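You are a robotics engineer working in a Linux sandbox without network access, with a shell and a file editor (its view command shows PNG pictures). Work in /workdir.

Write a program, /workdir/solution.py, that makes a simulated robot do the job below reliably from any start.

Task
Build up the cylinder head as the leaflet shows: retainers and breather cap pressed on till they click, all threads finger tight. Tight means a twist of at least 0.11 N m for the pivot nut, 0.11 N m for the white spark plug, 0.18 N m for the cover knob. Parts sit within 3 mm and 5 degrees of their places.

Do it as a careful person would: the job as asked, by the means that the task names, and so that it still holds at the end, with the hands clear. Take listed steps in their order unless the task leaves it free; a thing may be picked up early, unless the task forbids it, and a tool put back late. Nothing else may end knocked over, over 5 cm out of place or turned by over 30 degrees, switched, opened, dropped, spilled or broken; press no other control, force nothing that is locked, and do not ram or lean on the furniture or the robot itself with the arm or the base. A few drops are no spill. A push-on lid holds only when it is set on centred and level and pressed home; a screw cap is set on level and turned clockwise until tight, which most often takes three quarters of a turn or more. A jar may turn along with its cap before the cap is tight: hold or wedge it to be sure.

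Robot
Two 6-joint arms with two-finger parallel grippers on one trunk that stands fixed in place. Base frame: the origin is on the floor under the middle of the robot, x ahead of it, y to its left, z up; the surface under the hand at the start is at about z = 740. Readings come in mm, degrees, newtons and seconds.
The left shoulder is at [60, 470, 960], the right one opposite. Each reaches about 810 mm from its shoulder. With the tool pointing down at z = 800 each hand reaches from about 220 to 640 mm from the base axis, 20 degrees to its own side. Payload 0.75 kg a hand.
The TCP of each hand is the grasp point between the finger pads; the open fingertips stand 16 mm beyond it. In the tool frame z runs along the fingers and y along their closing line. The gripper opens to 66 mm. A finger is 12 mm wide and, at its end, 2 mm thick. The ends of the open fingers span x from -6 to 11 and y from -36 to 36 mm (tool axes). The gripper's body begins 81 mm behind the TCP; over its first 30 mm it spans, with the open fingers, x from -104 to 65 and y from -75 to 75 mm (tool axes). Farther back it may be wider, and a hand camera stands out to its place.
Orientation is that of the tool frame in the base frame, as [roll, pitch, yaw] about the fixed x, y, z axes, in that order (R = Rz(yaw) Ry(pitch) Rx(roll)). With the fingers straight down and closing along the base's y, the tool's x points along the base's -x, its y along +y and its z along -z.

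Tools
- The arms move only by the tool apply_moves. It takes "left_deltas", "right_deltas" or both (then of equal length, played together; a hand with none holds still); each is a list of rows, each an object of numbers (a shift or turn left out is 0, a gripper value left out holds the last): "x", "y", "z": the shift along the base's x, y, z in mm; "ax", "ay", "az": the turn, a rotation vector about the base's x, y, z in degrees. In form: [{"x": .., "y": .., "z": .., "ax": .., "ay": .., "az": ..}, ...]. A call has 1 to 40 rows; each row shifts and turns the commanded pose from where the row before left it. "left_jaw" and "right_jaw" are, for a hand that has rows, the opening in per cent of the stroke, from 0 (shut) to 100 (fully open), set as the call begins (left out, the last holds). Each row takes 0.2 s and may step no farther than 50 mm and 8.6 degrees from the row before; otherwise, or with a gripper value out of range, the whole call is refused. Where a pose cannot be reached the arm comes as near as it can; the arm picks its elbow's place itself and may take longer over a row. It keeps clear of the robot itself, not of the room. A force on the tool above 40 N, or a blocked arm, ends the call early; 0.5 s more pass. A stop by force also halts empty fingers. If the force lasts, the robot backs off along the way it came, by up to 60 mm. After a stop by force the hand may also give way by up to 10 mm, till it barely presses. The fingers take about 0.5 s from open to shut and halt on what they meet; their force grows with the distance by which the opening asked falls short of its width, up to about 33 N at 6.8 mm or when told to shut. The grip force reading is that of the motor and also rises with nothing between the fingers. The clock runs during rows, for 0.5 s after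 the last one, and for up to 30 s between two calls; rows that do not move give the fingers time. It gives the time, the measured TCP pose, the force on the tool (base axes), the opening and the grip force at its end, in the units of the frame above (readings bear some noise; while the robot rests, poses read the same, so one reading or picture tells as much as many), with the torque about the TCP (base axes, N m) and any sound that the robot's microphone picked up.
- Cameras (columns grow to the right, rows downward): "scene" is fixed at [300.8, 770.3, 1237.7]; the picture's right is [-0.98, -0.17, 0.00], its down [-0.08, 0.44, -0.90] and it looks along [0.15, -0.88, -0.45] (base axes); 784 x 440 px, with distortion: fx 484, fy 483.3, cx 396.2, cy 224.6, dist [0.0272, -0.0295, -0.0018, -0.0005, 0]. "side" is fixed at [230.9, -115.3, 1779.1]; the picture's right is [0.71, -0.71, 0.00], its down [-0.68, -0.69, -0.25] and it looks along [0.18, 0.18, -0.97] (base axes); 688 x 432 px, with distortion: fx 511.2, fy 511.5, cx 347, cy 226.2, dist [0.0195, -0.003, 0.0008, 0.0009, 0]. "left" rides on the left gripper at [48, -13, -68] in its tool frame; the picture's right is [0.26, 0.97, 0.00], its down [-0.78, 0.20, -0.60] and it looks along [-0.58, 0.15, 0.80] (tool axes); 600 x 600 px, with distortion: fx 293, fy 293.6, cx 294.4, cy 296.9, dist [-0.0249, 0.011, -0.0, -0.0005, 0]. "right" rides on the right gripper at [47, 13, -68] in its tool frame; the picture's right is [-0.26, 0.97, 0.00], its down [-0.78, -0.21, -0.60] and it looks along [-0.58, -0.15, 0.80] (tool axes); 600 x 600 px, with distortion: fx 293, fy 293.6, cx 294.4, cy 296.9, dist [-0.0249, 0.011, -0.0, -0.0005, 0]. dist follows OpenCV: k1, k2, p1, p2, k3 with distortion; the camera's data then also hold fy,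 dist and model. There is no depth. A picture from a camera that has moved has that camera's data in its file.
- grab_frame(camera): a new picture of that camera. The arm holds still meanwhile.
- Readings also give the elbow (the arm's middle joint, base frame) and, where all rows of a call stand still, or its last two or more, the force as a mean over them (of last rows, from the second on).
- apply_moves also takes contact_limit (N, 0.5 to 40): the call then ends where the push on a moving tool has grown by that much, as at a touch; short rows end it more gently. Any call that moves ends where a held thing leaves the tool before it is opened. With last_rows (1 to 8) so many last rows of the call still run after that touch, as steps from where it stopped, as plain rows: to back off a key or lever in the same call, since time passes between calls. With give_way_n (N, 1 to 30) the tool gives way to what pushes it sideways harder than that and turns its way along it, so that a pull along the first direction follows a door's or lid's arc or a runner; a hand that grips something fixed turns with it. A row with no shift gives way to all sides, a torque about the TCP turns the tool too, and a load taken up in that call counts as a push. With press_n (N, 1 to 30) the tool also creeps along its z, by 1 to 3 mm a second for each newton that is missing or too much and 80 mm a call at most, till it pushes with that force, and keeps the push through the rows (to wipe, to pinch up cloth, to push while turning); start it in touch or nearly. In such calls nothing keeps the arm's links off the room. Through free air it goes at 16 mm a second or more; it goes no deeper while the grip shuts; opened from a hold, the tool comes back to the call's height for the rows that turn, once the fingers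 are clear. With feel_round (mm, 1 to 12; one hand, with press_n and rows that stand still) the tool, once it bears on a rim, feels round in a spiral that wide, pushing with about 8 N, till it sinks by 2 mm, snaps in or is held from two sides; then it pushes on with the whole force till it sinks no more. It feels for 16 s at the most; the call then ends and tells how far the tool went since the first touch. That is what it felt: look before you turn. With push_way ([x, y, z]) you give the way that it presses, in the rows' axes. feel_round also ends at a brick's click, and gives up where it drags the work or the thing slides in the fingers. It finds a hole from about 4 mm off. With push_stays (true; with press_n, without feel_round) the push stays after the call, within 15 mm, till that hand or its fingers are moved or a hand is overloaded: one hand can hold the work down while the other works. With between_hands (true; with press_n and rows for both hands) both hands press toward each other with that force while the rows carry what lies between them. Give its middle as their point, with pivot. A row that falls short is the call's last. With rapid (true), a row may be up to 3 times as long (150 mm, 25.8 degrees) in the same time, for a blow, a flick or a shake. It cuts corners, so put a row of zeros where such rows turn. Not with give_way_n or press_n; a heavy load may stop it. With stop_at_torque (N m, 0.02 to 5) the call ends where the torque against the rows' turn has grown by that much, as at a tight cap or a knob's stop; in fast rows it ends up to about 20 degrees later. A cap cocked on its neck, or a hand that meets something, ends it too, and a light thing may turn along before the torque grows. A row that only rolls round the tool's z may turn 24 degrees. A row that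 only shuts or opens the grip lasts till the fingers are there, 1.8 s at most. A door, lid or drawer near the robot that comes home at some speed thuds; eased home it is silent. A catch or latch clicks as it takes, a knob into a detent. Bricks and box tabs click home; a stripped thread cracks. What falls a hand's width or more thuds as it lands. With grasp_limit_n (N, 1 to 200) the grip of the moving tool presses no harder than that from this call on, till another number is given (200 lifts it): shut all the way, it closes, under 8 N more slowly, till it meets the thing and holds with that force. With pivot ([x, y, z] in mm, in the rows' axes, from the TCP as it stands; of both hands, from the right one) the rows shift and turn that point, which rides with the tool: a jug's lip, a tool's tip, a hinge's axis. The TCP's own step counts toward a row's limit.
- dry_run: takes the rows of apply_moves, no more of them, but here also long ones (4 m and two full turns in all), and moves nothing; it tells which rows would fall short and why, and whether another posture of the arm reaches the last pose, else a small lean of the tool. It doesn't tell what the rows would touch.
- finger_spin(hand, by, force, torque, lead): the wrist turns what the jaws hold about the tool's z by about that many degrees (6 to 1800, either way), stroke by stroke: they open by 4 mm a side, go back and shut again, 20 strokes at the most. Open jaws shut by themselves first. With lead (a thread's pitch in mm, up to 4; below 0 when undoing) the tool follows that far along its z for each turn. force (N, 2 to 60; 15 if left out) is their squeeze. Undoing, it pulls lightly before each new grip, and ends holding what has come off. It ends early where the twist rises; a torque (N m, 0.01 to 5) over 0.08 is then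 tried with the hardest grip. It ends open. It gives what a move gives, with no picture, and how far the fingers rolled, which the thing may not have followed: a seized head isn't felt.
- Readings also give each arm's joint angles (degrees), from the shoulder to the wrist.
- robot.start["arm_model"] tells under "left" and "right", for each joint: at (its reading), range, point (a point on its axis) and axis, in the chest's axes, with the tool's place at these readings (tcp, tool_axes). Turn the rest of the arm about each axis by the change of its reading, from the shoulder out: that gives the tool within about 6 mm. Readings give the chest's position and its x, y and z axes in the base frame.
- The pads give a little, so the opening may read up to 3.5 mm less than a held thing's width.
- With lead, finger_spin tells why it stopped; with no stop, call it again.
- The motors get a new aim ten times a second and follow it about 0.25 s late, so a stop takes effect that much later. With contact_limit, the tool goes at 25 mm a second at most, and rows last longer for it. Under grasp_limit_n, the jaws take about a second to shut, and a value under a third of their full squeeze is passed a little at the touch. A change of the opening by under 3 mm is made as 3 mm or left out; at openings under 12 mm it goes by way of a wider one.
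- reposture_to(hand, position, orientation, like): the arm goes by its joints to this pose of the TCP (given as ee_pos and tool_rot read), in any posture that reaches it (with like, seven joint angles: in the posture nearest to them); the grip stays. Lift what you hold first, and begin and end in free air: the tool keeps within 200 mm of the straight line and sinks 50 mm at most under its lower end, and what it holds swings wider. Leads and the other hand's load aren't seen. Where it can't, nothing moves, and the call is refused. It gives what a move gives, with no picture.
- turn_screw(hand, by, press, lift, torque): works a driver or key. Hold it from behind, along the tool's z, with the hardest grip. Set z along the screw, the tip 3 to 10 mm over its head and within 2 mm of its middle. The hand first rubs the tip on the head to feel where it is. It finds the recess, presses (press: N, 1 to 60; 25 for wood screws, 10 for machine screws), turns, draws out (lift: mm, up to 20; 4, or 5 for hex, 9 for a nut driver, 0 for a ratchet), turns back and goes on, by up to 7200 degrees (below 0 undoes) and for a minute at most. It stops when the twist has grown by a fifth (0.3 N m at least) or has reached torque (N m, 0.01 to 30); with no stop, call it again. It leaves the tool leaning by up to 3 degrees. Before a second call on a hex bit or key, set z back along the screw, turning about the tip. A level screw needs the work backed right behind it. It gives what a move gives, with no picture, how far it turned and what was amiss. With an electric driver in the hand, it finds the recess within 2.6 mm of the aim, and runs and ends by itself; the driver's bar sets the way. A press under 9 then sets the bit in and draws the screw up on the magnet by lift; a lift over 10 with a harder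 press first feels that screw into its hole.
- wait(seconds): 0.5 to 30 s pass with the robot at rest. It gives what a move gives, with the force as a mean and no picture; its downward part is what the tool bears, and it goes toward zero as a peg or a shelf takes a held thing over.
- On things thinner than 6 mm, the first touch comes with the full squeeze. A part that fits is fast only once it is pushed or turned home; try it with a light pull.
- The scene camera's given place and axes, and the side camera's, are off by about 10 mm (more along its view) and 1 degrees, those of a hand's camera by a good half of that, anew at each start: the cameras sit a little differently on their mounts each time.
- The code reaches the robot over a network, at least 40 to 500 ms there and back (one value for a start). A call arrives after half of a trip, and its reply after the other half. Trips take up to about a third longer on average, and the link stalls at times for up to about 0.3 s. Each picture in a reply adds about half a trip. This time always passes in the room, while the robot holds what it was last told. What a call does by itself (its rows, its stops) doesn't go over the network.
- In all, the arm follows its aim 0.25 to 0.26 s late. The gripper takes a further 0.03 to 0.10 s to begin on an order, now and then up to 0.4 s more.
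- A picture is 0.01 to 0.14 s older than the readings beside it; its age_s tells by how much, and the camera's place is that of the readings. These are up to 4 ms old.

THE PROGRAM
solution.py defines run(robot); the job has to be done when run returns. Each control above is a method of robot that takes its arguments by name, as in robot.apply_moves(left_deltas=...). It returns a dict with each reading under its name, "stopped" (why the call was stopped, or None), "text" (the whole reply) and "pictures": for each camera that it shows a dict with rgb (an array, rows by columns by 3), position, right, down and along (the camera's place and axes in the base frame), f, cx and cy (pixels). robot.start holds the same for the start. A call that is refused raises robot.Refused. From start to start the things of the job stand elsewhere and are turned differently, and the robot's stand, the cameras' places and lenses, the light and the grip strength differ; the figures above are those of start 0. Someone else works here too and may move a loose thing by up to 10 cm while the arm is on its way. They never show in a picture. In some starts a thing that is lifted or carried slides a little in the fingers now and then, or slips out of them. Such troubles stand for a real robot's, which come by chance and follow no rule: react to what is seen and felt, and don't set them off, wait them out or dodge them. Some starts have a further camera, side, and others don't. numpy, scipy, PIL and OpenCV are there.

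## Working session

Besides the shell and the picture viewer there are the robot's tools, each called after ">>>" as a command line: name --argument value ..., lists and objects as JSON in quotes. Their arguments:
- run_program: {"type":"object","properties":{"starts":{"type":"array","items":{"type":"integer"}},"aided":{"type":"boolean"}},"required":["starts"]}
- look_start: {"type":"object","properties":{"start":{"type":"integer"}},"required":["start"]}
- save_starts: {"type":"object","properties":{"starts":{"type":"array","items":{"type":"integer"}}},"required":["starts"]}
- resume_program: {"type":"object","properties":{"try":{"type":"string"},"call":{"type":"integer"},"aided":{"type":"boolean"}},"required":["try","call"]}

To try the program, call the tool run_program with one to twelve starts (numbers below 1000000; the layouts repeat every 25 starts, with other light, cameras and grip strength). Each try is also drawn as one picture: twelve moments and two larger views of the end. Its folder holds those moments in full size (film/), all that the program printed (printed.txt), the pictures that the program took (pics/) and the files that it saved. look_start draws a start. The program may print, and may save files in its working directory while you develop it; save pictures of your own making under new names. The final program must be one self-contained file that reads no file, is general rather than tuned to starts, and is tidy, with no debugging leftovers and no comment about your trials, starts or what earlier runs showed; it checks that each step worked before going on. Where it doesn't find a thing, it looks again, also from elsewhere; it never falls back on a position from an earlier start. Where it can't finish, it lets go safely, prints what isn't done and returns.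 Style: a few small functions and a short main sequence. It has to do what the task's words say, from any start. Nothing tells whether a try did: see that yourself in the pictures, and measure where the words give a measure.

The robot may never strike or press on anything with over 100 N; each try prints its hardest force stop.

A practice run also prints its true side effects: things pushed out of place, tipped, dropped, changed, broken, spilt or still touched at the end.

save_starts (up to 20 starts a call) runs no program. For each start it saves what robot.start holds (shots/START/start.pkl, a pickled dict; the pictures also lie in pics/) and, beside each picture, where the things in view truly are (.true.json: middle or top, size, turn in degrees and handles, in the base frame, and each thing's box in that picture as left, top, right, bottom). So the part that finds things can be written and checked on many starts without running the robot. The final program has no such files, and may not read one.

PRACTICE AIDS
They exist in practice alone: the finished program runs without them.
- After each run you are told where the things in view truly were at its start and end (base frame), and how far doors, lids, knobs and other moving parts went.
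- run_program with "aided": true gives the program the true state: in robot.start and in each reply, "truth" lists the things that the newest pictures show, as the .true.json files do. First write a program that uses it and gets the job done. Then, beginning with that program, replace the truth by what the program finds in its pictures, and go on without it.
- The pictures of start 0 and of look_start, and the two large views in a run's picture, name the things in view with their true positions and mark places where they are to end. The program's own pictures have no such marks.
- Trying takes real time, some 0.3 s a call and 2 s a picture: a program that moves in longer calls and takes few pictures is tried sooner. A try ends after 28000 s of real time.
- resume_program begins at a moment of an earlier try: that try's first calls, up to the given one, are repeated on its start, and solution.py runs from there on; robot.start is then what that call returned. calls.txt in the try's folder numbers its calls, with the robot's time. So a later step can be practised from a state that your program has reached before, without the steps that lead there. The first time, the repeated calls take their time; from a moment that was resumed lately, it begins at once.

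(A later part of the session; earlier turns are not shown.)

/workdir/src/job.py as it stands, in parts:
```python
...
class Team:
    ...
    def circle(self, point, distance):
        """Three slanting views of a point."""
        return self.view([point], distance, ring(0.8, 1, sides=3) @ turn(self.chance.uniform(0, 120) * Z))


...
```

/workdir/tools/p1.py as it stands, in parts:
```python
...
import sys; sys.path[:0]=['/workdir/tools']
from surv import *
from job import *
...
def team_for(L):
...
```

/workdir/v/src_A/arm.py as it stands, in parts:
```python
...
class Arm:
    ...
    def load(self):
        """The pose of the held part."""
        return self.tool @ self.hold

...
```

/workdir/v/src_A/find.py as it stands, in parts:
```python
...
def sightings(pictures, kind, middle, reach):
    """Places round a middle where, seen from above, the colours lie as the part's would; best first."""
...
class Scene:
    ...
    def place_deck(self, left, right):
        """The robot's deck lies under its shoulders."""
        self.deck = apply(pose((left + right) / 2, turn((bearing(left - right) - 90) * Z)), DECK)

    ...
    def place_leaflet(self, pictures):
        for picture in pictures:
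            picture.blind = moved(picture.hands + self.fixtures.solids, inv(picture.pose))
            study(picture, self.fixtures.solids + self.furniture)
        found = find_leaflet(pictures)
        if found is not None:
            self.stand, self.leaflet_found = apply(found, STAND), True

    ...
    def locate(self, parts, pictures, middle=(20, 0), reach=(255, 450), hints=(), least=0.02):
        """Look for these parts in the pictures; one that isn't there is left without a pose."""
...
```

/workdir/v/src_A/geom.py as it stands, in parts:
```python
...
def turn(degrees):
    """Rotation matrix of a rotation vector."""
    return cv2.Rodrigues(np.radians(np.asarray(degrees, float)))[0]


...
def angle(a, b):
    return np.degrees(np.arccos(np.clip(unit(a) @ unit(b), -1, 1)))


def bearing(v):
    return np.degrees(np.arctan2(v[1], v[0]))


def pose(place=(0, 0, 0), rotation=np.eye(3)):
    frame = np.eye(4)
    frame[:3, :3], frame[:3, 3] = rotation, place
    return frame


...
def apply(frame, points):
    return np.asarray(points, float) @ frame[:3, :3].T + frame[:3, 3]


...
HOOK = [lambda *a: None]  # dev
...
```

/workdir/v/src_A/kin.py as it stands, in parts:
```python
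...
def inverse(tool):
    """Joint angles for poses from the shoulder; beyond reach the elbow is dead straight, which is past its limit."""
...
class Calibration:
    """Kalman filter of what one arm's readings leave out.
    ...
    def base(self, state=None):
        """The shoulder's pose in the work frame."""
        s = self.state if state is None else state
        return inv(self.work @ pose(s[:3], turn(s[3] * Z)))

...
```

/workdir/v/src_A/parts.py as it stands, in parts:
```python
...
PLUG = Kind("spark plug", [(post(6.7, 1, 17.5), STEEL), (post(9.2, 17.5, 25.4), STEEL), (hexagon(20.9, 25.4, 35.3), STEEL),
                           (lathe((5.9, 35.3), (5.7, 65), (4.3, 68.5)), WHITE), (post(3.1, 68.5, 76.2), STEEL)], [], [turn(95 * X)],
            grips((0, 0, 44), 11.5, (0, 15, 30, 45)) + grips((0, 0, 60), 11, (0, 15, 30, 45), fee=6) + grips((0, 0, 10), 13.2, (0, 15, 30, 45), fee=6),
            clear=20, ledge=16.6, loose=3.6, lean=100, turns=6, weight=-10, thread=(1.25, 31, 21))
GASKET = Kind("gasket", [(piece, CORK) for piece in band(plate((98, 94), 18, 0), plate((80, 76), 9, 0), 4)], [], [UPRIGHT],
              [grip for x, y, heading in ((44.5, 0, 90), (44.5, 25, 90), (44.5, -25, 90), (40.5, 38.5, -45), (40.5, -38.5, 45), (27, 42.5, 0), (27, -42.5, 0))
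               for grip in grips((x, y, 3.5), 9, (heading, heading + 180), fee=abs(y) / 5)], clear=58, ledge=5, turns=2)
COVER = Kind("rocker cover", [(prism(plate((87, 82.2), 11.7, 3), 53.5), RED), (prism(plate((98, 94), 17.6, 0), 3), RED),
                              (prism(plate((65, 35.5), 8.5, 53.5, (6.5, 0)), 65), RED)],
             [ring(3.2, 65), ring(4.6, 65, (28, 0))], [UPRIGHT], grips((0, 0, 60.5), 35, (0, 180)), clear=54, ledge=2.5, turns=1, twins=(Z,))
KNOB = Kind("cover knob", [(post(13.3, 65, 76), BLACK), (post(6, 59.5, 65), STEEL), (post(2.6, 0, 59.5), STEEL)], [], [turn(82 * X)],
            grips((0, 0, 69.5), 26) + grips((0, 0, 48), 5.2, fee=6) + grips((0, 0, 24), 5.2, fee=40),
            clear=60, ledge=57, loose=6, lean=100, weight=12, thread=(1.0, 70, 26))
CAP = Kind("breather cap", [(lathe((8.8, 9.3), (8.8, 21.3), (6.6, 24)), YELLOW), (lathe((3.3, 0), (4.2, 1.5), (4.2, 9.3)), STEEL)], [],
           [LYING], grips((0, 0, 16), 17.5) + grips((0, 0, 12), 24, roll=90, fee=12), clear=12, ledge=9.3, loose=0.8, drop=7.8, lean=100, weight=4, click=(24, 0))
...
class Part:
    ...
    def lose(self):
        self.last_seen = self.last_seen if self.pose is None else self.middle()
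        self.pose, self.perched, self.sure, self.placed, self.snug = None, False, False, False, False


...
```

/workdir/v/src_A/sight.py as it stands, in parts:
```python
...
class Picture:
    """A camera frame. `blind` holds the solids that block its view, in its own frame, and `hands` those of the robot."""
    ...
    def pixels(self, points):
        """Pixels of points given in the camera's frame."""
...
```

View /workdir/v/c2.png

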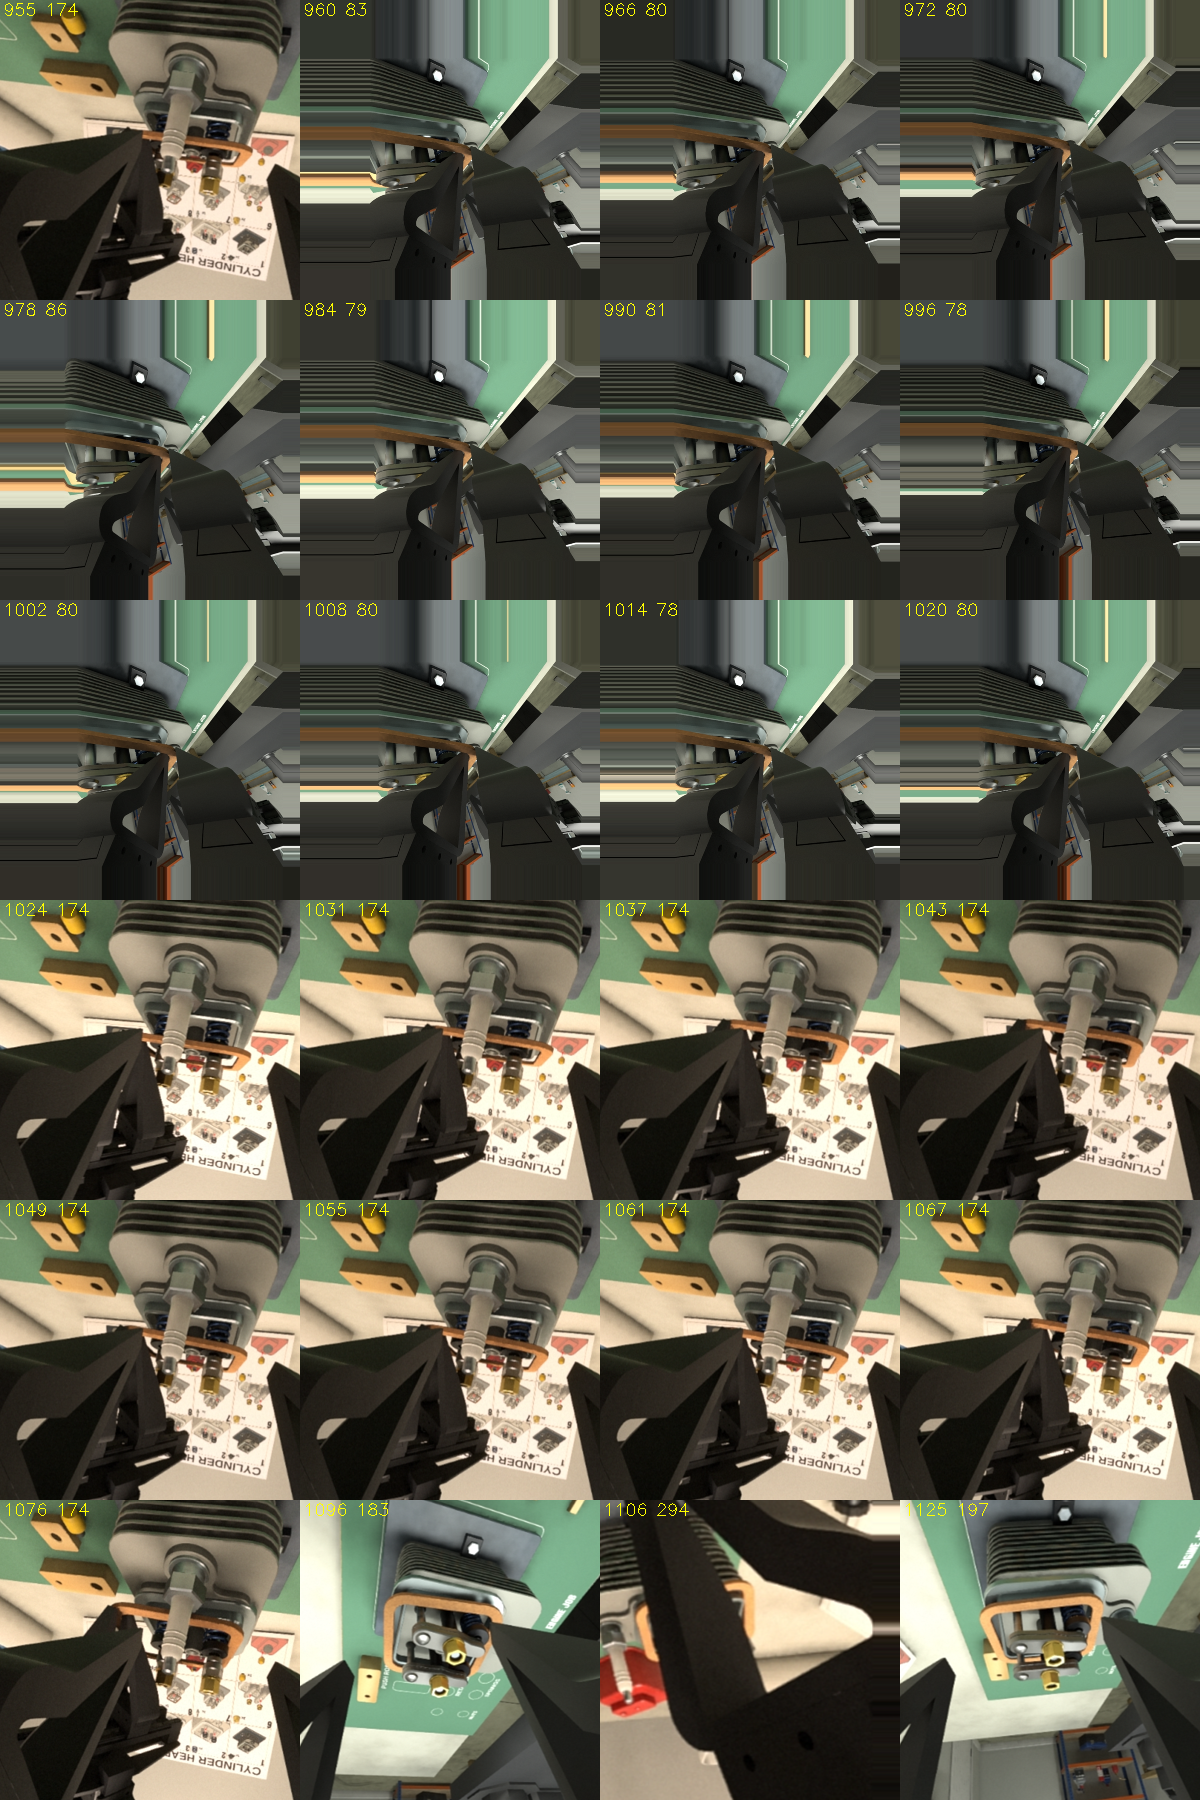

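```bash
cd /workdir; sed -n '/    def snap(/,/    def look(/p' src/arm.py; sed -n '/    def read(/,/    def call(/p' src/arm.py | head -40; sed -n '/    def circle(/,/    def stand_clear/p' src/job.py; sed -n 92,100p src/parts.py; sed -n '/^def grasps/,/^def strain/p' src/plan.py | head -60;  sed -n '/^def choose/,/^def hardship/p' src/plan.py | head -40; ls runs/033_start220/pics/*.json | sed 's/.*\///; s/.json//' | sort -n | tail -175 | head -50 | tr '\n' ' '; python3 - <<'E'
import cv2,numpy as np,glob
ims=[cv2.imread(sorted(glob.glob(f'/workdir/runs/033_start210/pics/{n:03d}_*.png'))[0]) for n in (996,997,1096,1106) if glob.glob(f'/workdir/runs/033_start210/pics/{n:03d}_*.png')]
ims+=[ims[0]*0]*(4-len(ims))
cv2.imwrite('/workdir/v/c3.png',np.vstack([np.hstack(ims[:2]),np.hstack(ims[2:])]))
E
```

```text
    def snap(self):
        reply = self.robot.grab_frame(camera=self.side)
        picture = Picture(reply["pictures"][self.side])
        self.listen(reply)
        q = inverse(pose(-self.shoulder) @ picture.pose @ inv(self.mount))
        if np.abs(q - self.q).max() < 20:
            self.q = q
        self.cal.travel(self.q)
        return picture

    def orient(self, picture):
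        """Correct the calibration from the fixtures in a picture; where they fit poorly, the board may have shifted."""
        def frame_of(state):
            return inv(self.cal.tool(self.q, state) @ self.cal.seat(state))

        loose = copy.copy(self.cal)
        self.cal.loosen(0.1)
        share = self.cal.learn(picture, self.scene.fixtures, frame_of)
        if share < np.clip(self.sight - 0.08, 0.5, 0.65):
            loose.loosen(8)
            if (other := loose.learn(picture, self.scene.fixtures, frame_of)) > max(0.62, share + 0.1):
                self.cal, share = loose, other
        self.sight = picture.share = share

    def frame(self, picture):
        """Note in a picture where the camera and the hands are."""
        if self.held:
            self.held.pose = self.load
        bodies = self.bodies()[:2] + ([] if self.mate.parked else self.mate.bodies())
        picture.pose, picture.hands = self.tool @ self.cal.seat(), [faces(body) for body in bodies]

    def look(self, part=None, fit_fingers=False):
    def read(self, reply):
        roll, pitch, yaw = reply[self.side + "_tool_rot"]
        q = inverse(pose(reply[self.side + "_ee_pos"] - self.shoulder, turn(yaw * Z) @ turn(pitch * Y) @ turn(roll * X)))
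        told = np.array(reply[self.side + "_joint angles"])[[0, 1, 3, 4, 5, 6]]
        told = told * ((-1, 1, 1, -1, 1, -1) if self.side == "left" else 1)
        self.q = told if np.abs(q - told).max() > 0.5 else q
        self.gap, self.reply = reply[self.side + "_finger_gap"], reply
        self.listen(reply)

    def listen(self, reply):
        heard = str(reply.get("heard"))
        self.clicks += heard.count("snap") + heard.count("click") - heard.count("pop")

    @property
    def tool(self):
        return self.cal.tool(self.q)

    @property
    def load(self):
        """The pose of the held part."""
        return self.tool @ self.hold

    def bodies(self):
        """The corners of the fingers, the pieces of the hand and the forearm."""
        tool, upper = self.tool, self.cal.base() @ pose(rotation=turn(self.q[0] * Z) @ turn((self.q[1] + BEND) * Y))
        forearm = np.vstack([post(38, -38, 38, sides=6) + end for end in (apply(upper, UPPER * Z), apply(tool, -HAND * Z))])
        return [apply(tool, corners) for corners in (*fingers(self.gap, 2.2, 0.5), *HOUSING.bodies)] + [forearm]

    def joints(self, tools):
        """The readings at which the tool truly has these poses."""
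        return inverse(inv(self.cal.base()) @ tools) - self.cal.offset()

    def spare(self, tools):
        """How much farther than to these poses the arm could stretch."""
        return UPPER + FORE - norm(tools[:, :3, 3] - HAND * tools[:, :3, 2] - self.cal.base()[:3, 3], axis=1)

    def call(self, name, **arguments):
    def circle(self, point, distance):
        """Three slanting views of a point."""
        return self.view([point], distance, ring(0.8, 1, sides=3) @ turn(self.chance.uniform(0, 120) * Z))


def survey(team):
    pictures = team.view(SURVEY)
    team.scene.place_deck(*[arm.cal.base()[:3, 3] for arm in team.arms])
    team.scene.place_leaflet(pictures)
    team.scene.locate([part for part in team.scene.parts if not part.perched and not part.sure], pictures)
    note("survey", team)  # dev


def look_for(team, part):
    """Look at its seat or holder if it was lost there, round where it was last seen, and then everywhere."""
    middle = part.last_seen
    for perch in [part.seat(), part.holder] * (middle is not None):
        if perch is not None and norm((middle - perch[:3, 3])[:2]) < 25 and (pictures := team.circle(apply(perch, part.kind.middle), 170)):
            inspect(team.scene, part, perch, pictures)
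    if middle is not None and part.pose is None:
        part.last_seen = middle
        team.scene.relocate(part, team.circle(np.r_[middle[:2], floor_height(middle)], 190), 150)
        part.sure = part.pose is not None and norm((part.middle() - middle)[:2]) < 60
        note("search", team, part)  # dev
    if part.pose is None:
        survey(team)
    if part.pose is None:
        raise Setback("the " + part.kind.name + " is not to be seen")


def close_in(team, part):
    """Bring a hand over the part, see it from close by, and settle how to take it."""
    scene = team.scene
    for _ in range(4):
        plan = choose(team.arms, scene, part)
        note("plan", part, plan)  # dev
        arm, tool = plan.arm, plan.start @ plan.grasp.tool
        hover = arm.over(tool, HOVER, away(tool))
        wide = cramp(scene.relief(), arm.cal.tool(hover)[None], STROKE)[0] < 2.5
        team.use(arm).travel(hover, jaw=STROKE if wide else plan.grasp.gap)
        if not scene.confirm(part, arm.look(part)):
            raise Setback("the " + part.kind.name + " does not lie as was thought")
        note("confirm", part)  # dev
        start = part.kind.nearest(part.pose, plan.start)
        now = start @ plan.grasp.tool
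        way = inv(tool) @ now
        if norm(way[:3, 3]) < 12 and norm(turn_vector(way)) < 15 and cheapest(arm, scene.relief(), now[None], plan.grasp.gap)[0] < plan.cost + 8:
            return plan._replace(start=start)
    raise Setback("it is unclear how the " + part.kind.name + " lies")


def gauge(arm, afresh=False):
    """Look at how the held part sits in the fingers; gives the share of its edges that were found."""
    if arm.gap < EMPTY:
        raise Setback("the " + arm.held.kind.name + " has left the fingers")
    pictures, up, across = arm.looks(arm.held), away(arm.tool), arm.tool[:3, 1]
    axes, afresh = pose(apply(arm.tool, PAD), np.c_[np.cross(across, up), across, up]), afresh or len(pictures) > 1
    usual = min(arm.share, 0.7) if arm.held.kind.coiled else arm.share
    frame, share, slid = track(arm.held.kind, arm.tool @ arm.grasp, pictures, GRIP_PLAY * (1 if afresh else 0.4), GRIP_SLIP, usual, axes)
    arm.hold = inv(arm.tool) @ frame
    if afresh or slid:
        arm.grasp, arm.share = arm.hold, share
    note("gauge", arm, share, slid, len(pictures))  # dev
    return share


def descend(arm, part, grasp):
    """Steer the open fingers down round the part, and up again where they land on it; gives the pose that they aim at."""
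    tool, height = part.pose @ grasp.tool, 18
    arm.move(arm.line(lifted(tool, height, away(tool))), jaw=grasp.gap)
    for patience in np.linspace(0.8, 2.2, 8):
        part.pose, share = refit(part.kind, part.pose, [arm.look(part)], (1.5, 1.5, 0.1, 1, 1, 3))
        tool = part.pose @ grasp.tool
        miss = apply(lifted(tool, height, away(tool)) - arm.tool, PAD)
        note("near", part, share, miss)  # dev
        if share < 0.3:
            raise Setback("the " + part.kind.name + " is not under the hand")
        if not height and max(norm(miss[:2]) / 1.6, miss[2] / 1.3, -miss[2] / 1.9) < patience:
            return tool
        astray = norm(miss[:2]) > max(patience, 1) * (grasp.gap - grasp.width) / 4
        height = astray * (height or 10 * (miss[2] < -3))
        arm.move([arm.steer(lifted(tool, height, away(tool)))])
    raise Setback("the fingers do not get round the " + part.kind.name)


def take(part, plan):
    arm, grasp, part.pose = plan.arm, plan.grasp, plan.start
    tool = descend(arm, part, grasp)
    arm.grip(0)
    if not max(grasp.width - 4.5, EMPTY) < arm.gap < span(part.kind, grasp.hold[None], 2)[0] - 1:
        part.sure = False
        raise Setback("the fingers did not close on the " + part.kind.name)
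    arm.grasp = arm.hold = pose((inv(arm.tool) @ tool)[:3, 3] * (1, 0, 1)) @ inv(grasp.hold)
    arm.held, arm.share, arm.ends, arm.tries = part, 0.75, plan.ends, 1
    arm.clicks = arm.mate.clicks = 0
    clearance, part.perched, part.sure = max(40, part.kind.clear * part.perched), False, False
    arm.rise(clearance)
    if gauge(arm, afresh=True) < 0.35:
        raise Setback("the " + part.kind.name + " does not show in the fingers")
    arm.tries = 0


def best_end(arm, ends):
    """Where to let the part go, as it now sits in the fingers."""
    _, k = giving(arm, arm.scene.relief(arm.held), ends, inv(arm.hold), arm.gap)
    if k is None:
        raise Setback("the " + arm.held.kind.name + " can't be put there as it is held")
    return ends.poses[k]


def align(arm, target, within):
    """Steer the held part to a pose, or to a little over it, under the cameras' eyes; but not down against what stops it."""
    for n, patience in enumerate(np.linspace(1, 1.5, 6)):
        above = (arm.load - target)[2, 3]
        aim = lifted(target, above * (-2 < above < (4.5 if n < 2 else 99)))
        shift, spin = (aim - arm.load)[:3, 3], turn_vector(aim @ inv(arm.load))
        if max(norm(shift) / within, norm(spin / (1.6, 1.6, 1 if arm.held.kind is GASKET else 2))) < patience:
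            return
        arm.reach(aim @ inv(arm.hold), arm.hold[:3, 3], 3)
        gauge(arm)


def lower(arm, rest, height, force=0, inside=False):
    """Go down till the held part is that high over its rest, steering its tip, or the fingers once that is inside; gives the height reached."""
    kind = arm.held.kind
    shift = np.r_[(rest - arm.load)[:2, 3], kind.lowest(rest) + height - kind.lowest(arm.load)]
    tool, spot = (lifted(rest, height) @ inv(arm.hold), PAD) if inside else (pose(shift) @ arm.tool, arm.hold[:3, 3])
    arm.reach(tool, spot, 2, pace=0.3, push=arm.lean_on(-force * Z, spot), learn=0)
    gauge(arm)
    note("lower", height, force, kind.lowest(arm.load) - kind.lowest(rest))  # dev
    return kind.lowest(arm.load) - kind.lowest(rest)


def let_go(arm, opening):
    arm.relax()
    arm.held.pose = arm.load
    arm.grip(max(arm.gap + opening, 13))
    arm.held = None
    arm.rise(45)


def set_aside(arm, ends):
    part, end = arm.held, best_end(arm, ends)
    arm.travel(arm.over(end @ inv(arm.hold), 45))
    gauge(arm)
    align(arm, lifted(end, 8), 4)
    lower(arm, end, -1)
    let_go(arm, 14)
    part.pose, part.detours = settled(part.kind, part.pose), part.detours + 1
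    note("aside", part)  # dev


def bites(arm):
    """Give the held nut a short turn under a light push; tells whether it then stands a pull."""
    arm.relax()
    push, path = arm.lean_on(-4 * Z, PAD), arm.through([about(arm.load[:3, 3], -degrees * Z) @ arm.tool for degrees in (15, 30, 45)])
    arm.move(path + push, learn=0)
    arm.relax()
    before = arm.tool
    arm.move([arm.q], pace=0.5, push=arm.lean_on(7 * Z, PAD), learn=0)
    note("bites", arm, apply(arm.tool - before, PAD))  # dev
    return apply(arm.tool - before, PAD)[2] < 2.5


def enters(arm, rest, enough):
    """Lower the held part in stages, pushing a little where it sticks; tells whether it has entered and come that near to its rest."""
    kind, force, before = arm.held.kind, 0, np.inf
    mouth = max(kind.ledge - kind.loose - 1.5, 1.2)
    height = lower(arm, rest, max(mouth - 3, -1.5))
    if kind is NUT:
        return norm((arm.load - rest)[:2, 3]) < 2 and bites(arm)
    while height > 1.2 and arm.clicks < 1 and angle(arm.load[:3, 2], rest[:3, 2]) < 15:
        stuck = height > min(before - 1.5, mouth)
        force += 2.5 * stuck
        if force > 8 or (norm((arm.load - rest)[:2, 3]) > 1.2 if height > mouth else stuck and height < 0.7 * kind.drop):
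            break
        before, height = height, lower(arm, rest, height - 1 if height > mouth else max(height - 18, 0), force, height <= mouth)
    aside = norm(apply(arm.load - rest, kind.slender * (mouth - height) * Z)[:2])
    return arm.clicks > 0 or (height < min(mouth, enough) and aside < 3 + 3 * kind.slender)


def watch(arm, rest):
    """Have the idle arm watch the other's load go in, where it can; coils show too poorly from the side."""
    arm.mate.held.pose = arm.mate.load
    tool = None if arm.mate.held.kind.coiled else outlook(arm, rest)
    note("watch", arm, tool, rest)  # dev
    if tool is not None:
        arm.wake()
        arm.travel(arm.joints(tool), jaw=STROKE)


def insert(arm):
    """Bring the held part into its place; where it catches, lift it and try again, at last a little to one side."""
    kind, ends = arm.held.kind, arm.ends
    rest, entry = best_end(arm, ends), kind.ledge - kind.loose + 3.5
    arm.travel(arm.over(rest @ inv(arm.hold), ends.lift))
    watch(arm.mate, rest)
    arm.share = 1
    gauge(arm)
    if kind.clear > kind.ledge + 5:
        align(arm, lifted(rest, kind.clear - kind.loose), 1.8)
    for n, peck in enumerate(PECKS @ turn(45 * (arm.tries - 1) * Z) * (0.5 + 0.5 * arm.tries)):
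        align(arm, pose(peck) @ lifted(rest, entry), 0.7)
        if enters(arm, pose(peck) @ rest, 15 if kind.drop > 4 or n > 1 else 3.5):
            if kind is GASKET:      # hook its far side on the lip, so that the near one clears it
                arm.reach(lifted(rest @ pose(6 * X), -3.2) @ inv(arm.hold), pace=0.3, learn=0)
                note("hook", arm, arm.load[:3, 3])  # dev
            return
        note("caught", arm, arm.load[:3, 3])  # dev
        room = entry + 2 - (arm.load - rest)[2, 3]
        if room < 1.5 and n:     # it is the hand that is held up
            break
        arm.rise(max(room, 1))
        gauge(arm, afresh=True)
    arm.held.balked += (arm.hold[:3, 2],)
    raise Setback("the " + kind.name + " does not go in")


def inspect(scene, part, expected, pictures):
    """See whether a part that was let go sits where it should."""
    kind = part.kind
    for picture in pictures:
        scene.screen(picture, part)
    frame, share, _ = track(kind, expected, pictures, (0.5, 0.5, 2, 1.5, 1.5, 2), (4, 4, 8, 8, 8, 10), 1)
    way = frame - kind.nearest(part.seat(), frame)
    off = norm(apply(way, min(kind.ledge, 2 * kind.middle[2]) * Z)[:2])
    square = off < 4 if kind.turns > 2 else off < 2.6 and norm(way[:2, 0]) < 0.07
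    part.pose, part.perched, part.placed = frame, True, square and np.abs(apply(way, kind.hull)[:, 2]).max() < kind.drop
    note("inspect", part, share)  # dev
    stray = frame - kind.nearest(expected, frame)
    adrift = kind.slender and (norm(apply(stray, kind.ledge * Z)[:2]) > 5 or stray[2, 3] < -2 * kind.drop)
    if adrift or not any(scene.shows(part, picture, frame, share) for picture in pictures):
        part.lose()
    if part.placed and kind.turns > 2:
        part.pose = pose(part.seat()[:3, 3] + way[2, 3] * Z * bool(kind.click), turn(bearing(frame[:, 0]) * Z))
    part.done = part.placed and not kind.thread and not kind.click
    if part.placed and kind is COVER:
        scene.take_in(part)


def leave(team, arm):
    """Let the held part go in its place, and check on it; from several sides if it seems to sit wrong."""
< truncated lines 313-417 >
...          part.pose, part.placed = part.pose @ about(part.kind.middle, 180 * X), False
        raise Setback("the " + part.kind.name + " does not click")
    part.settle_in()
    part.done = True


def twist(arm, tools, gap, pace, torque=TIGHT):
    """One stroke with the fingers shut and back with them open; tells in which of its steps the torque stopped it, if in any."""
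    path, stop = arm.through(tools), None
    try:
        arm.move(path[1:], pace, pause=3, rest=0, jaw=0, learn=0, stop_at_torque=torque)
    except Setback as setback:
        if "torque" not in str(setback):
            raise
        stop = np.abs(path - arm.q).sum(1).argmin()
    note("twist", arm, stop)  # dev
    if arm.gap < 8:
        raise Setback("the fingers have slid off")
    back = path[stop::-1]
    if angle(tools[0][:3, 2], -Z) > 3 and len(back) > 1:    # a leaning hand dips on its way
        back = [*arm.through(lifted(tools[stop::-1], 12)), path[0]]
    arm.move(back, 2.5, pause=3, jaw=gap, learn=0.2)
    return stop


def skew(scene, rocker, picture):
    """By how many degrees a rocker arm is turned from its place."""
    scene.screen(picture, rocker)
    fits = [refit(ROCKER, rocker.goal @ pose(rotation=turn(yaw * Z)), [picture], ROCKER_PLAY) for yaw in (-5, 0, 5)]
    frame, share = max(fits, key=lambda found: found[1])
    rocker.pose = frame if share > 0.6 else rocker.pose
    note("rocker", rocker, bearing(frame[:, 0]), share)  # dev
    return abs(bearing(rocker.pose[:, 0]))


def straighten(team, rocker):
    """Square a rocker arm up by shutting the fingers on one of its ends."""
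    tools = np.array([leaning(rocker.goal @ grip.frame, lean) for grip in ROCKER.grips[4:] for lean in range(-45, 46, 9)])
    arm, tool = approach(team.arms, team.scene.relief(rocker), tools, 23)
    if arm:
        straddle(team, arm, tool, 23, 0.5)
        arm.grip(0)
        arm.grip(23)
        arm.rise(40)
        skew(team.scene, rocker, arm.look())


def slacken(team, arm, nut, tools, gap):
    """Undo a nut by half a turn or more."""
    straddle(team, arm, nut.pose @ tools[-1], gap)
    nut.snug = False
    for _ in range(0, 12, len(tools) - 1):
        twist(arm, nut.pose @ tools[::-1], gap, 1, 4 * TIGHT)
        nut.pose = lifted(nut.pose, NUT.thread[0] * (len(tools) - 1) / 24)
        guide(arm, nut.pose @ tools[-1], PAD, 4, 3)
    arm.rise(40)


def run_down(arm, part, tools, gap, rocker):
    """Turn the part stroke by stroke, slowly near the end; tells whether the torque has stopped two strokes running.

    It ends early where the rocker arm that a nut is about to clamp has turned along.
    """
    step = part.kind.thread[0] * (len(tools) - 1) / 24
    for _ in range(int(((part.pose - part.goal)[2, 3] + 3) / step) + 3):
        left, snug = (part.pose - part.goal)[2, 3], part.snug
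        stop = twist(arm, lifted(part.pose, -min(step, left)) @ tools, gap, 1 if snug or left < 1 else 2.5)
        part.snug = stop is not None
        part.pose = lifted(part.pose, -min(step * (stop / len(tools) if part.snug else 1), left))
        if snug and part.snug and stop < 6:
            with suppress(Setback):
                arm.move(arm.through(part.pose @ tools[1:4]), pause=3, jaw=0, learn=0)    # a stop springs back a little
            note("snug", arm, part)  # dev
            return True
        arm.cal.loosen(0.3)
        picture = guide(arm, part.pose @ tools[0], PAD, 4, 3.5)
        if rocker and not part.snug and 0.2 < left - step < 1.8 and skew(arm.scene, rocker, picture) > 2.6:
            break
    return False


def tighten(team, part):
    """Turn the part down its thread till it is tight, and see that it has come down; a nut's rocker arm has to lie straight."""
    kind, scene = part.kind, team.scene
    (arm, tools), gap = stroke(team.arms, scene, part), 1.16 * kind.thread[2] + 7
    rocker = scene.parts[scene.parts.index(part) - 2]
    rocker = rocker if kind is NUT and team.tally["straighten", rocker] < 7 else None
    note("stroke", arm, part, tools)  # dev
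    straddle(team, arm, part.pose @ tools[0], gap)
    tight = run_down(arm, part, tools, gap, rocker)
    arm.grip(gap)
    arm.rise(40)
    picture = arm.look(part)
    frame, share = refit(kind, part.pose, [picture], (0.3, 0.3, 2.5, 0.5, 0.5, 20))
    height = (frame - part.goal)[2, 3]
    note("tight", arm, part, frame, share)  # dev
    if height >= 2.5:
        part.pose, part.placed, part.snug = frame, height < 0.8 * kind.loose, False
    elif rocker and skew(scene, rocker, picture) > (3.6 if tight else 2):
        team.tally["straighten", rocker] += 1
        if part.snug:
            slacken(team, arm, part, tools, gap)
        return straighten(team, rocker)
    part.done = tight and height < 2.5
    if not part.done:
        raise Setback("the " + kind.name + " is not tight yet")


def draw_board(team, arm, shift):
    """Take hold of the head and slide the board over the table."""
    _, tool, width, tight = handle(arm, team.scene, shift)
    straddle(team, arm, tool, width + 14)
    arm.grip(0)
    start, base, push = arm.tool, arm.cal.base(), np.zeros(6)
    count = int(norm(shift) / 25) + 1
    with suppress(Setback):
        for q in arm.through([pose(shift * min(k / count, 1)) @ start for k in range(1, count + 5)]):
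            arm.move([q], pace=0.25, push=push, learn=0)
            push = (push + 0.6 * (q - arm.q)).clip(-2.5, 2.5)
            note("draw", arm, apply(arm.tool - start, PAD))  # dev
            if arm.gap < 3 or (apply(arm.tool - start, PAD) - shift) @ unit(shift) > -4:
                break
    arm.relax()
    arm.cal.follow(pose(apply(arm.tool - start, PAD) * (1, 1, 0) * (arm.gap > 3)))
    arm.cal.loosen(6)
    arm.grip(width + 14)
    arm.rise(45)
    arm.look()
    motion = base @ inv(arm.cal.base())
    note("drawn", motion[:3, 3], bearing(motion[:, 0]))  # dev
    team.scene.follow(motion)
    arm.mate.cal.follow(motion)
    if tight:
        tight.done = False
    if motion[:3, 3] @ unit(shift) < 5:
        raise Setback("the board does not come along")
    survey(team)


def make_room(team, parts):
    """Move the board where one of these parts is out of easy reach, and back once no such part is left; tells whether it did."""
    scene = team.scene
    lying = [part for part in scene.parts if part.pose is not None and not part.perched]
    costs = {part: hardship(team.arms, scene, part) for part in parts if part in lying}
    cause = next((part for part, cost in costs.items() if cost > AWKWARD), None)
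    for part, cost in costs.items():
        part.awkward |= cause is not None and cost > AWKWARD / 2
    waiting = sorted((part for part in lying if part.awkward), key=lambda part: part is not cause)
    if team.tally["draw", cause] >= 3 or (cause is None and (waiting or norm(scene.home[:2, 3]) < ASTRAY)):
        return False
    arm, shift = best_draw(team.arms, scene, waiting)
    note("room", [round(cost) for cost in costs.values()], arm and arm.side, shift)  # dev
    if arm:
        team.tally["draw", cause] += 1
        draw_board(team, arm, shift)
    return arm is not None


def recover(arm):
    """Stop pressing, and let go of anything that the hand isn't carrying."""
    arm.bias = np.zeros(6)
    with suppress(Setback):
        arm.relax()
        if not arm.held and arm.reply[arm.side + "_gripper_force"] > 5:
            arm.grip(arm.gap + 8)
        arm.anchor()
    arm.cal.loosen(3)


def fetch(team, part):
    """Take a part up, unless it only needs a push."""
    caught = part.kind is GASKET and part.perched and norm((part.pose - part.goal)[:3, 3]) < 12
    team.tally["shove"] += caught
    try:
        if caught and team.tally["shove"] % 4:
            shove(team, part)
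        else:
            take(part, close_in(team, part))
    except Setback:
        if part.perched:    # the fingers may have moved it
            part.lose()
        raise


def advance(team, part):
    """Take the next step with a part, from whatever state it is in."""
    if team.active.held:
        deliver(team, part)
    elif part.pose is None:
        look_for(team, part)
    elif make_room(team, [part]):
        return
    elif not part.placed:
        fetch(team, part)
    elif part.kind.thread:
        tighten(team, part)
    else:
        press(team, part)


def build(team):
    """Work through the parts in their order. One that is in its place but won't go home is left so; one that isn't ends the work."""
    steps, setbacks = Counter(), Counter()
    while True:
        part = next((part for part in team.scene.parts if not part.done and not (part.placed and setbacks[part] > PATIENCE)), None)
        spent = setbacks[part] - PATIENCE - 5 * bool(team.active.held)
        late = team.active.reply["time_s"] > SHIFT and not team.active.held
        if part is None or late or spent > 0 or steps[part] > 4 * PATIENCE:
            return
        note("step", team, part)  # dev
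        steps[part] += 1
        try:
            advance(team, part)
        except (Setback, ValueError, RuntimeError) as setback:
            print(f"{part.kind.name}: {setback}")
            note("setback", team, part, setback)  # dev
            setbacks[part] += 1
            recover(team.active)
        team.vary(setbacks[part] > 1 and not part.done)


def run(robot):
    team = Team(robot)
    try:
        team.set_out()
        survey(team)
        with suppress(Setback):
            make_room(team, team.scene.parts)
        build(team)
        team.stand_clear()
    except Setback as setback:
        print(setback)
    left = [part.kind.name for part in (team.scene.parts if team.scene else parts_list()) if not part.done]
    print("Not done: " + ", ".join(left) if left else "The head is built up.")
            grips((0, 0, 44), 11.5, (0, 15, 30, 45)) + grips((0, 0, 60), 11, (0, 15, 30, 45), fee=6) + grips((0, 0, 10), 13.2, (0, 15, 30, 45), fee=6),
            clear=20, ledge=16.6, loose=3.6, lean=100, turns=6, weight=-10, thread=(1.25, 31, 21))
GASKET = Kind("gasket", [(piece, CORK) for piece in band(plate((98, 94), 18, 0), plate((80, 76), 9, 0), 4)], [], [UPRIGHT],
              [grip for x, y, heading in ((44.5, 0, 90), (44.5, 25, 90), (44.5, -25, 90), (40.5, 38.5, -45), (40.5, -38.5, 45), (27, 42.5, 0), (27, -42.5, 0))
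               for grip in grips((x, y, 3.5), 9, (heading, heading + 180), fee=abs(y) / 5)], clear=58, ledge=5, turns=2)
COVER = Kind("rocker cover", [(prism(plate((87, 82.2), 11.7, 3), 53.5), RED), (prism(plate((98, 94), 17.6, 0), 3), RED),
                              (prism(plate((65, 35.5), 8.5, 53.5, (6.5, 0)), 65), RED)],
             [ring(3.2, 65), ring(4.6, 65, (28, 0))], [UPRIGHT], grips((0, 0, 60.5), 35, (0, 180)), clear=54, ledge=2.5, turns=1, twins=(Z,))
KNOB = Kind("cover knob", [(post(13.3, 65, 76), BLACK), (post(6, 59.5, 65), STEEL), (post(2.6, 0, 59.5), STEEL)], [], [turn(82 * X)],
def grasps(kind, askew=False):
    """The ways to take a part in which both fingers bite, and touch it only where they should; as one Grasp of arrays."""
    leans = np.array([leaning(np.eye(4), lean, PAD + back * Z) for back in (0, 2.2, 4.5) for lean in range(-180, 180, 9)])
    slants = (0, 10, -10, 20, -20, 32, -32, 46, -46, 60, -60)
    skews = list(itertools.product(slants[:5], [0], slants) if kind.turns < 3 else itertools.product(slants, [0], [0]))
    found = []
    for grip in kind.grips:
        holds = grip.frame @ leans
        snug = np.flatnonzero(span(kind, holds, 0) < grip.width + 4)
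        pads = np.array([[(x, side * (grip.width / 2 - 3), z) for x in (0, 3.5, 7) for z in (13.8, 11)] for side in (1, -1)])
        for skew in skews if askew else skews[:1]:
            tools = grip.frame @ pose(rotation=turn(skew)) @ leans[snug]
            bite = np.max([depth_outside(kind.shape.solids, apply_each(tools, pad)).min(1) for pad in pads], 0)
            gaps = span(kind, tools, 1.5).clip(grip.width + 3)
            fees = grip.fee + 50 * np.tanh(norm(skew) / 45) ** 2 + abs(skew[0]) / 3 + np.take((0, 3, 9), snug // 40) + 12 * (bite + 1).clip(0)
            for k, more in itertools.product(np.flatnonzero((bite < 0.3) & (gaps < STROKE - 4)), (9, 4)):
                found.append((tools[k], holds[snug[k]], grip.width, min(gaps[k] + more, STROKE), fees[k]))
    return Grasp(*map(np.array, zip(*found)))


def strain(arm, tools, lift=HOVER, lean=STEEPEST):
def choose(arms, scene, part):
    """Straight to its place if that goes well, or else by way of a spot on the board."""
    plan = transfer(arms, scene, part, goal_ends(part), grasps(part.kind))
    if plan.cost > 32:
        plan = transfer(arms, scene, part, goal_ends(part), grasps(part.kind, True), plan)
        with suppress(Setback):
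            plan = transfer(arms, scene, part, aside_ends(arms, scene, part), grasps(part.kind, True), plan)
    if plan.arm is None:
        scene.refute(part)
        raise Setback("no hand can take the " + part.kind.name)
    return plan


def approach(arms, relief, tools, gap, fees=0):
    """The better arm for these poses of the tool, and its best one."""
    cost, k, arm = min(((*cheapest(arm, relief, tools, gap, fees, lift=40), arm) for arm in arms), key=lambda found: found[0])
    return (arm, tools[k]) if cost < np.inf else (None, None)


def stations(arm, point, distances, leans, aside):
    """Poses of the tool that have a point in view, that far aside of the picture's middle; and where the camera then is from there."""
    spots = [apply(arm.mount, distance * unit((0, -aside, 1))) * (1, 0, 1) for distance in distances]
    tools = np.vstack([leaning(spun(pose(point)), lean, spot) for spot in spots for lean in leans])
    return tools, apply_each(tools, arm.mount[None, :3, 3])[:, 0] - point


def screened(solids, point, eyes):
    return np.any([behind(solid, point, eyes) for solid in solids], 0)


def vantage(arms, scene, point, distance, side=None):
    """An arm and a pose from which its camera has a good view of a point, past the fingers, and from that side if one is given."""
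    tools, sights = stations(arms[0], point, [distance], (0, 12, 24, 36), 0.36)
    fees = 20 * screened(scene.obstacles(), point + 12 * Z, point + sights) + (0 if side is None else (angle(sights, side) / 12) ** 2)
    return approach(arms, scene.relief(), tools, STROKE, fees)


def outlook(arm, rest):
    """A pose from which the idle arm sees the other's load come down to its rest: from another side, and well clear of it."""
    worker, part = arm.mate, arm.mate.held
710_right 712_right 714_right 717_left 719_left 721_left 725_left 727_left 729_left 732_left 734_left 736_left 739_right 741_right 743_right 745_right 747_right 749_right 753_left 755_left 758_left 760_left 762_left 764_left 767_right 769_right 771_right 773_right 775_right 777_right 781_left 783_left 786_left 788_left 790_left 792_left 795_right 797_right 799_right 801_right 803_right 805_right 810_left 813_left 815_left 817_left 819_left 822_right 824_right 826_right 
```

View /workdir/v/c3.png

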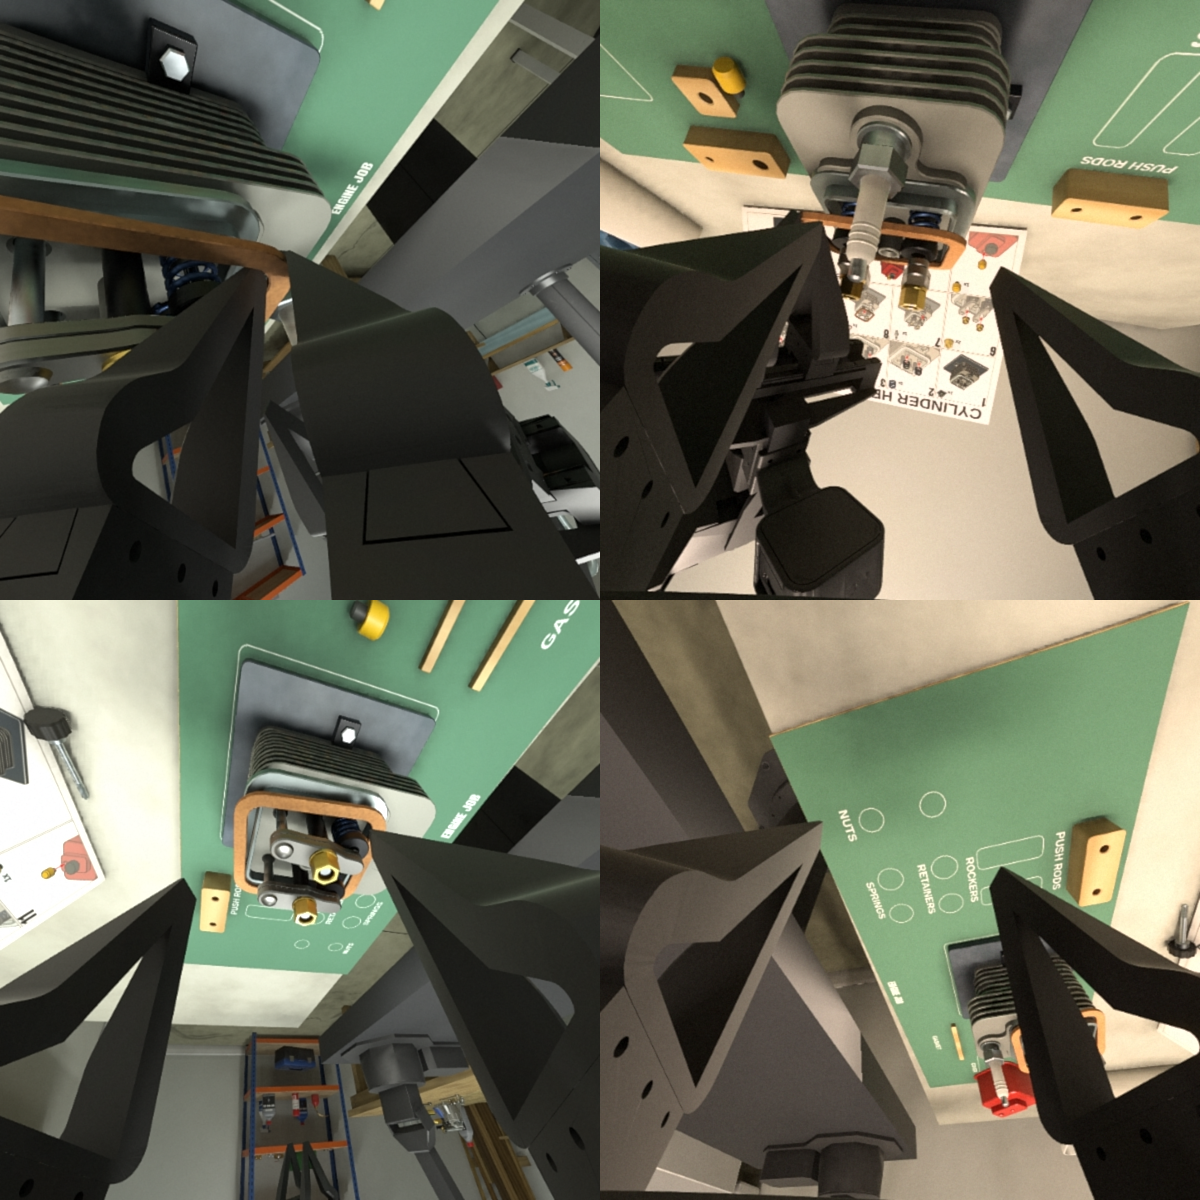

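```bash
cd /workdir; cat > tools/replay.py <<'E'
"""offline looks from a run's stored pictures"""
import sys,json,glob; sys.path[:0]=['/workdir/tools','/workdir/src']
import p1
from job import *
np.set_printoptions(suppress=True,linewidth=220,precision=1)
class Fake:
    def grab_frame(s,camera): return {'pictures':{camera:s.next}}
def rig(L,head,yaw=0):
    arms,S,H=p1.team_for(L);F=Fake();work=pose((*head,750),turn(yaw*Z))
    for a in arms:
        a.cal=Calibration(pose(-a.shoulder)@work,a.mount);a.robot=F;a.sight=0.7;a.clicks=0
    S.place_deck(*[a.cal.base()[:3,3] for a in arms]);return {a.side:a for a in arms},S,work
def files(run,a,b):
    o=[(int(f.split('/')[-1].split('_')[0]),f) for f in glob.glob(f'/workdir/runs/{run}/pics/*.json') if 'true' not in f]
    return [(n,f) for n,f in sorted(o) if a<=n<=b and n]
def look(arms,f,part=None,gap=66,**k):
    side=f[:-5].split('_')[-1];a=arms[side];d=json.load(open(f));d['rgb']=cv2.imread(f[:-5]+'.png')[...,::-1];a.robot.next=d;a.gap=gap
    a.q=inverse(pose(-a.shoulder)@Picture(d).pose@inv(a.mount));return a.look(part,**k)
def show(p): return 'None' if p is None else f"{p[:3,3]} tilt {angle(p[:3,2],Z):.1f} yaw {bearing(p[:,0]):.0f}"
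def draw(pic,items,path=None):
    im=pic.rgb[...,::-1].copy()
    for k,f in items:
        for u in pic.pixels(apply(inv(pic.pose)@f,k.shape.rows[:,:3] if hasattr(k.shape,'rows') else k.hull)): 
            if np.abs(u).max()<2000: cv2.circle(im,tuple(np.int32(u)),1,(255,0,255),-1)
    return im
E
cat > tools/r220.py <<'E'
from replay import *
import find
arms,S,work=rig(20,(455,-200));run='033_start220'
for p in S.parts: p.lose()
HOOK[0]=lambda t,*a: t=='lead' and a[0] in(PLUG,KNOB) and print('  lead',a[0].name,apply(a[1],a[0].middle),f'tilt {angle(a[1][:3,2],Z):.0f} dir {bearing(a[1][:,2]):.0f} score {a[2]:.2f} share {a[3]:.2f}')
print('true plug',np.array([611,-342,751])-work[:3,3],'knob',np.array([632,-296,749])-work[:3,3])
pics=[look(arms,f,fit_fingers=n<6) for n,f in files(run,1,26)];print([round(p.share,2) for p in pics])
S.place_leaflet(pics[-12:]);plug=next(p for p in S.parts if p.kind is PLUG);knob=next(p for p in S.parts if p.kind is KNOB)
for a,b in((1,26),(717,749),(781,805)):
    pics=[look(arms,f) for n,f in files(run,a,b)][-12:]
    S.locate([p for p in S.parts if a==1 or p.kind in(PLUG,KNOB,GASKET,COVER,CAP)],pics);print(a,'plug',show(plug.pose),'knob',show(knob.pose))
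    print('sightings',np.array(sightings(pics,PLUG,(20,0),(255,450))[:8]).tolist())
    for p in S.parts[:10]: p.pose,p.perched=p.goal,True
pickle.dump(0,open('/dev/null','wb')) if 0 else 0
E
cat > tools/r210.py <<'E'
from replay import *
arms,S,work=rig(10,(426,-66),1);run='033_start210';g=next(p for p in S.parts if p.kind is GASKET)
for p in S.parts: p.lose()
for p in S.parts[:11]: p.pose,p.perched=p.goal,True
for n,f in files(run,1098,1124): p=look(arms,f,fit_fingers=True);print(n,round(p.share,2),end='; ')
import pickle
sets={}
for name,(a,b) in dict(A=(1090,1097),B=(1124,1132),C=(1260,1280),D=(1340,1352),E=(1370,1380)).items():
    sets[name]=[(n,look(arms,f)) for n,f in files(run,a,b)];print(name,[(n,round(p.share,2)) for n,p in sets[name]])
for s in sets.values():
    for n,p in s: p.__dict__={k:v for k,v in p.__dict__.items() if k in('rgb','focal','centre','dist','pose','blind','hands','share')}
pickle.dump(sets,open('/workdir/v/g210.pkl','wb'))
print([(n,f.split('_')[-1][0]) for n,f in files(run,925,1100)])
E
cd tools; export OMP_NUM_THREADS=1 OPENBLAS_NUM_THREADS=1; (timeout 200 python3 r220.py > ../v/a.txt 2>&1 & timeout 200 python3 r210.py > ../v/b.txt 2>&1; wait); cat ../v/a.txt ../v/b.txt | cut -c1-1500
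```

```text
Traceback (most recent call last):
  File "/workdir/tools/r220.py", line 1, in <module>
    from replay import *
  File "/workdir/tools/replay.py", line 3, in <module>
    import p1
  File "/workdir/tools/p1.py", line 6, in <module>
    FOUND={**pickle.load(open('/workdir/v/foundA.pkl','rb')),**pickle.load(open('/workdir/v/foundB.pkl','rb'))}
             ^^^^^^
NameError: name 'pickle' is not defined. Did you forget to import 'pickle'?
Traceback (most recent call last):
  File "/workdir/tools/r210.py", line 1, in <module>
    from replay import *
  File "/workdir/tools/replay.py", line 3, in <module>
    import p1
  File "/workdir/tools/p1.py", line 6, in <module>
    FOUND={**pickle.load(open('/workdir/v/foundA.pkl','rb')),**pickle.load(open('/workdir/v/foundB.pkl','rb'))}
             ^^^^^^
NameError: name 'pickle' is not defined. Did you forget to import 'pickle'?
```

```bash
cd /workdir/tools; ls surv* ../dev/surv* ../src/surv* ../surv* 2>/dev/null; head -5 surv.py; sed -i "s#^import sys,json,glob; sys.path\[:0\]=.*#import sys,json,glob; sys.path[:0]=['/workdir/tools','/workdir/dev']#" replay.py;  sed -i 's/^from surv import \*/import pickle\nfrom surv import */' p1.py; export OMP_NUM_THREADS=1 OPENBLAS_NUM_THREADS=1; cd ..; (timeout 200 python3 tools/r220.py > v/a.txt 2>&1 & timeout 200 python3 tools/r210.py > v/b.txt 2>&1; wait); cat v/a.txt v/b.txt | cut -c1-1500
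```

```text
surv.py
import sys; sys.path[:0]=['/workdir/tools','/workdir/dev']
from replay import *
from find import *
NAMES={'valve spring':SPRING,'spring retainer':RETAINER,'push rod':ROD,'rocker arm':ROCKER,'pivot nut':NUT,'white spark plug':PLUG,'cork gasket':GASKET,'rocker cover':COVER,'cover knob':KNOB,'breather cap':CAP}
RUNS={int(d.split('start')[1])%25:d for d in sorted(glob.glob('/workdir/runs/02[01]_*'))}
Traceback (most recent call last):
  File "/workdir/tools/r220.py", line 1, in <module>
    from replay import *
  File "/workdir/tools/replay.py", line 3, in <module>
    import p1
  File "/workdir/tools/p1.py", line 4, in <module>
    from surv import *
  File "/workdir/tools/surv.py", line 3, in <module>
    from find import *
ModuleNotFoundError: No module named 'find'
Traceback (most recent call last):
  File "/workdir/tools/r210.py", line 1, in <module>
    from replay import *
  File "/workdir/tools/replay.py", line 3, in <module>
    import p1
  File "/workdir/tools/p1.py", line 4, in <module>
    from surv import *
  File "/workdir/tools/surv.py", line 3, in <module>
    from find import *
ModuleNotFoundError: No module named 'find'
```

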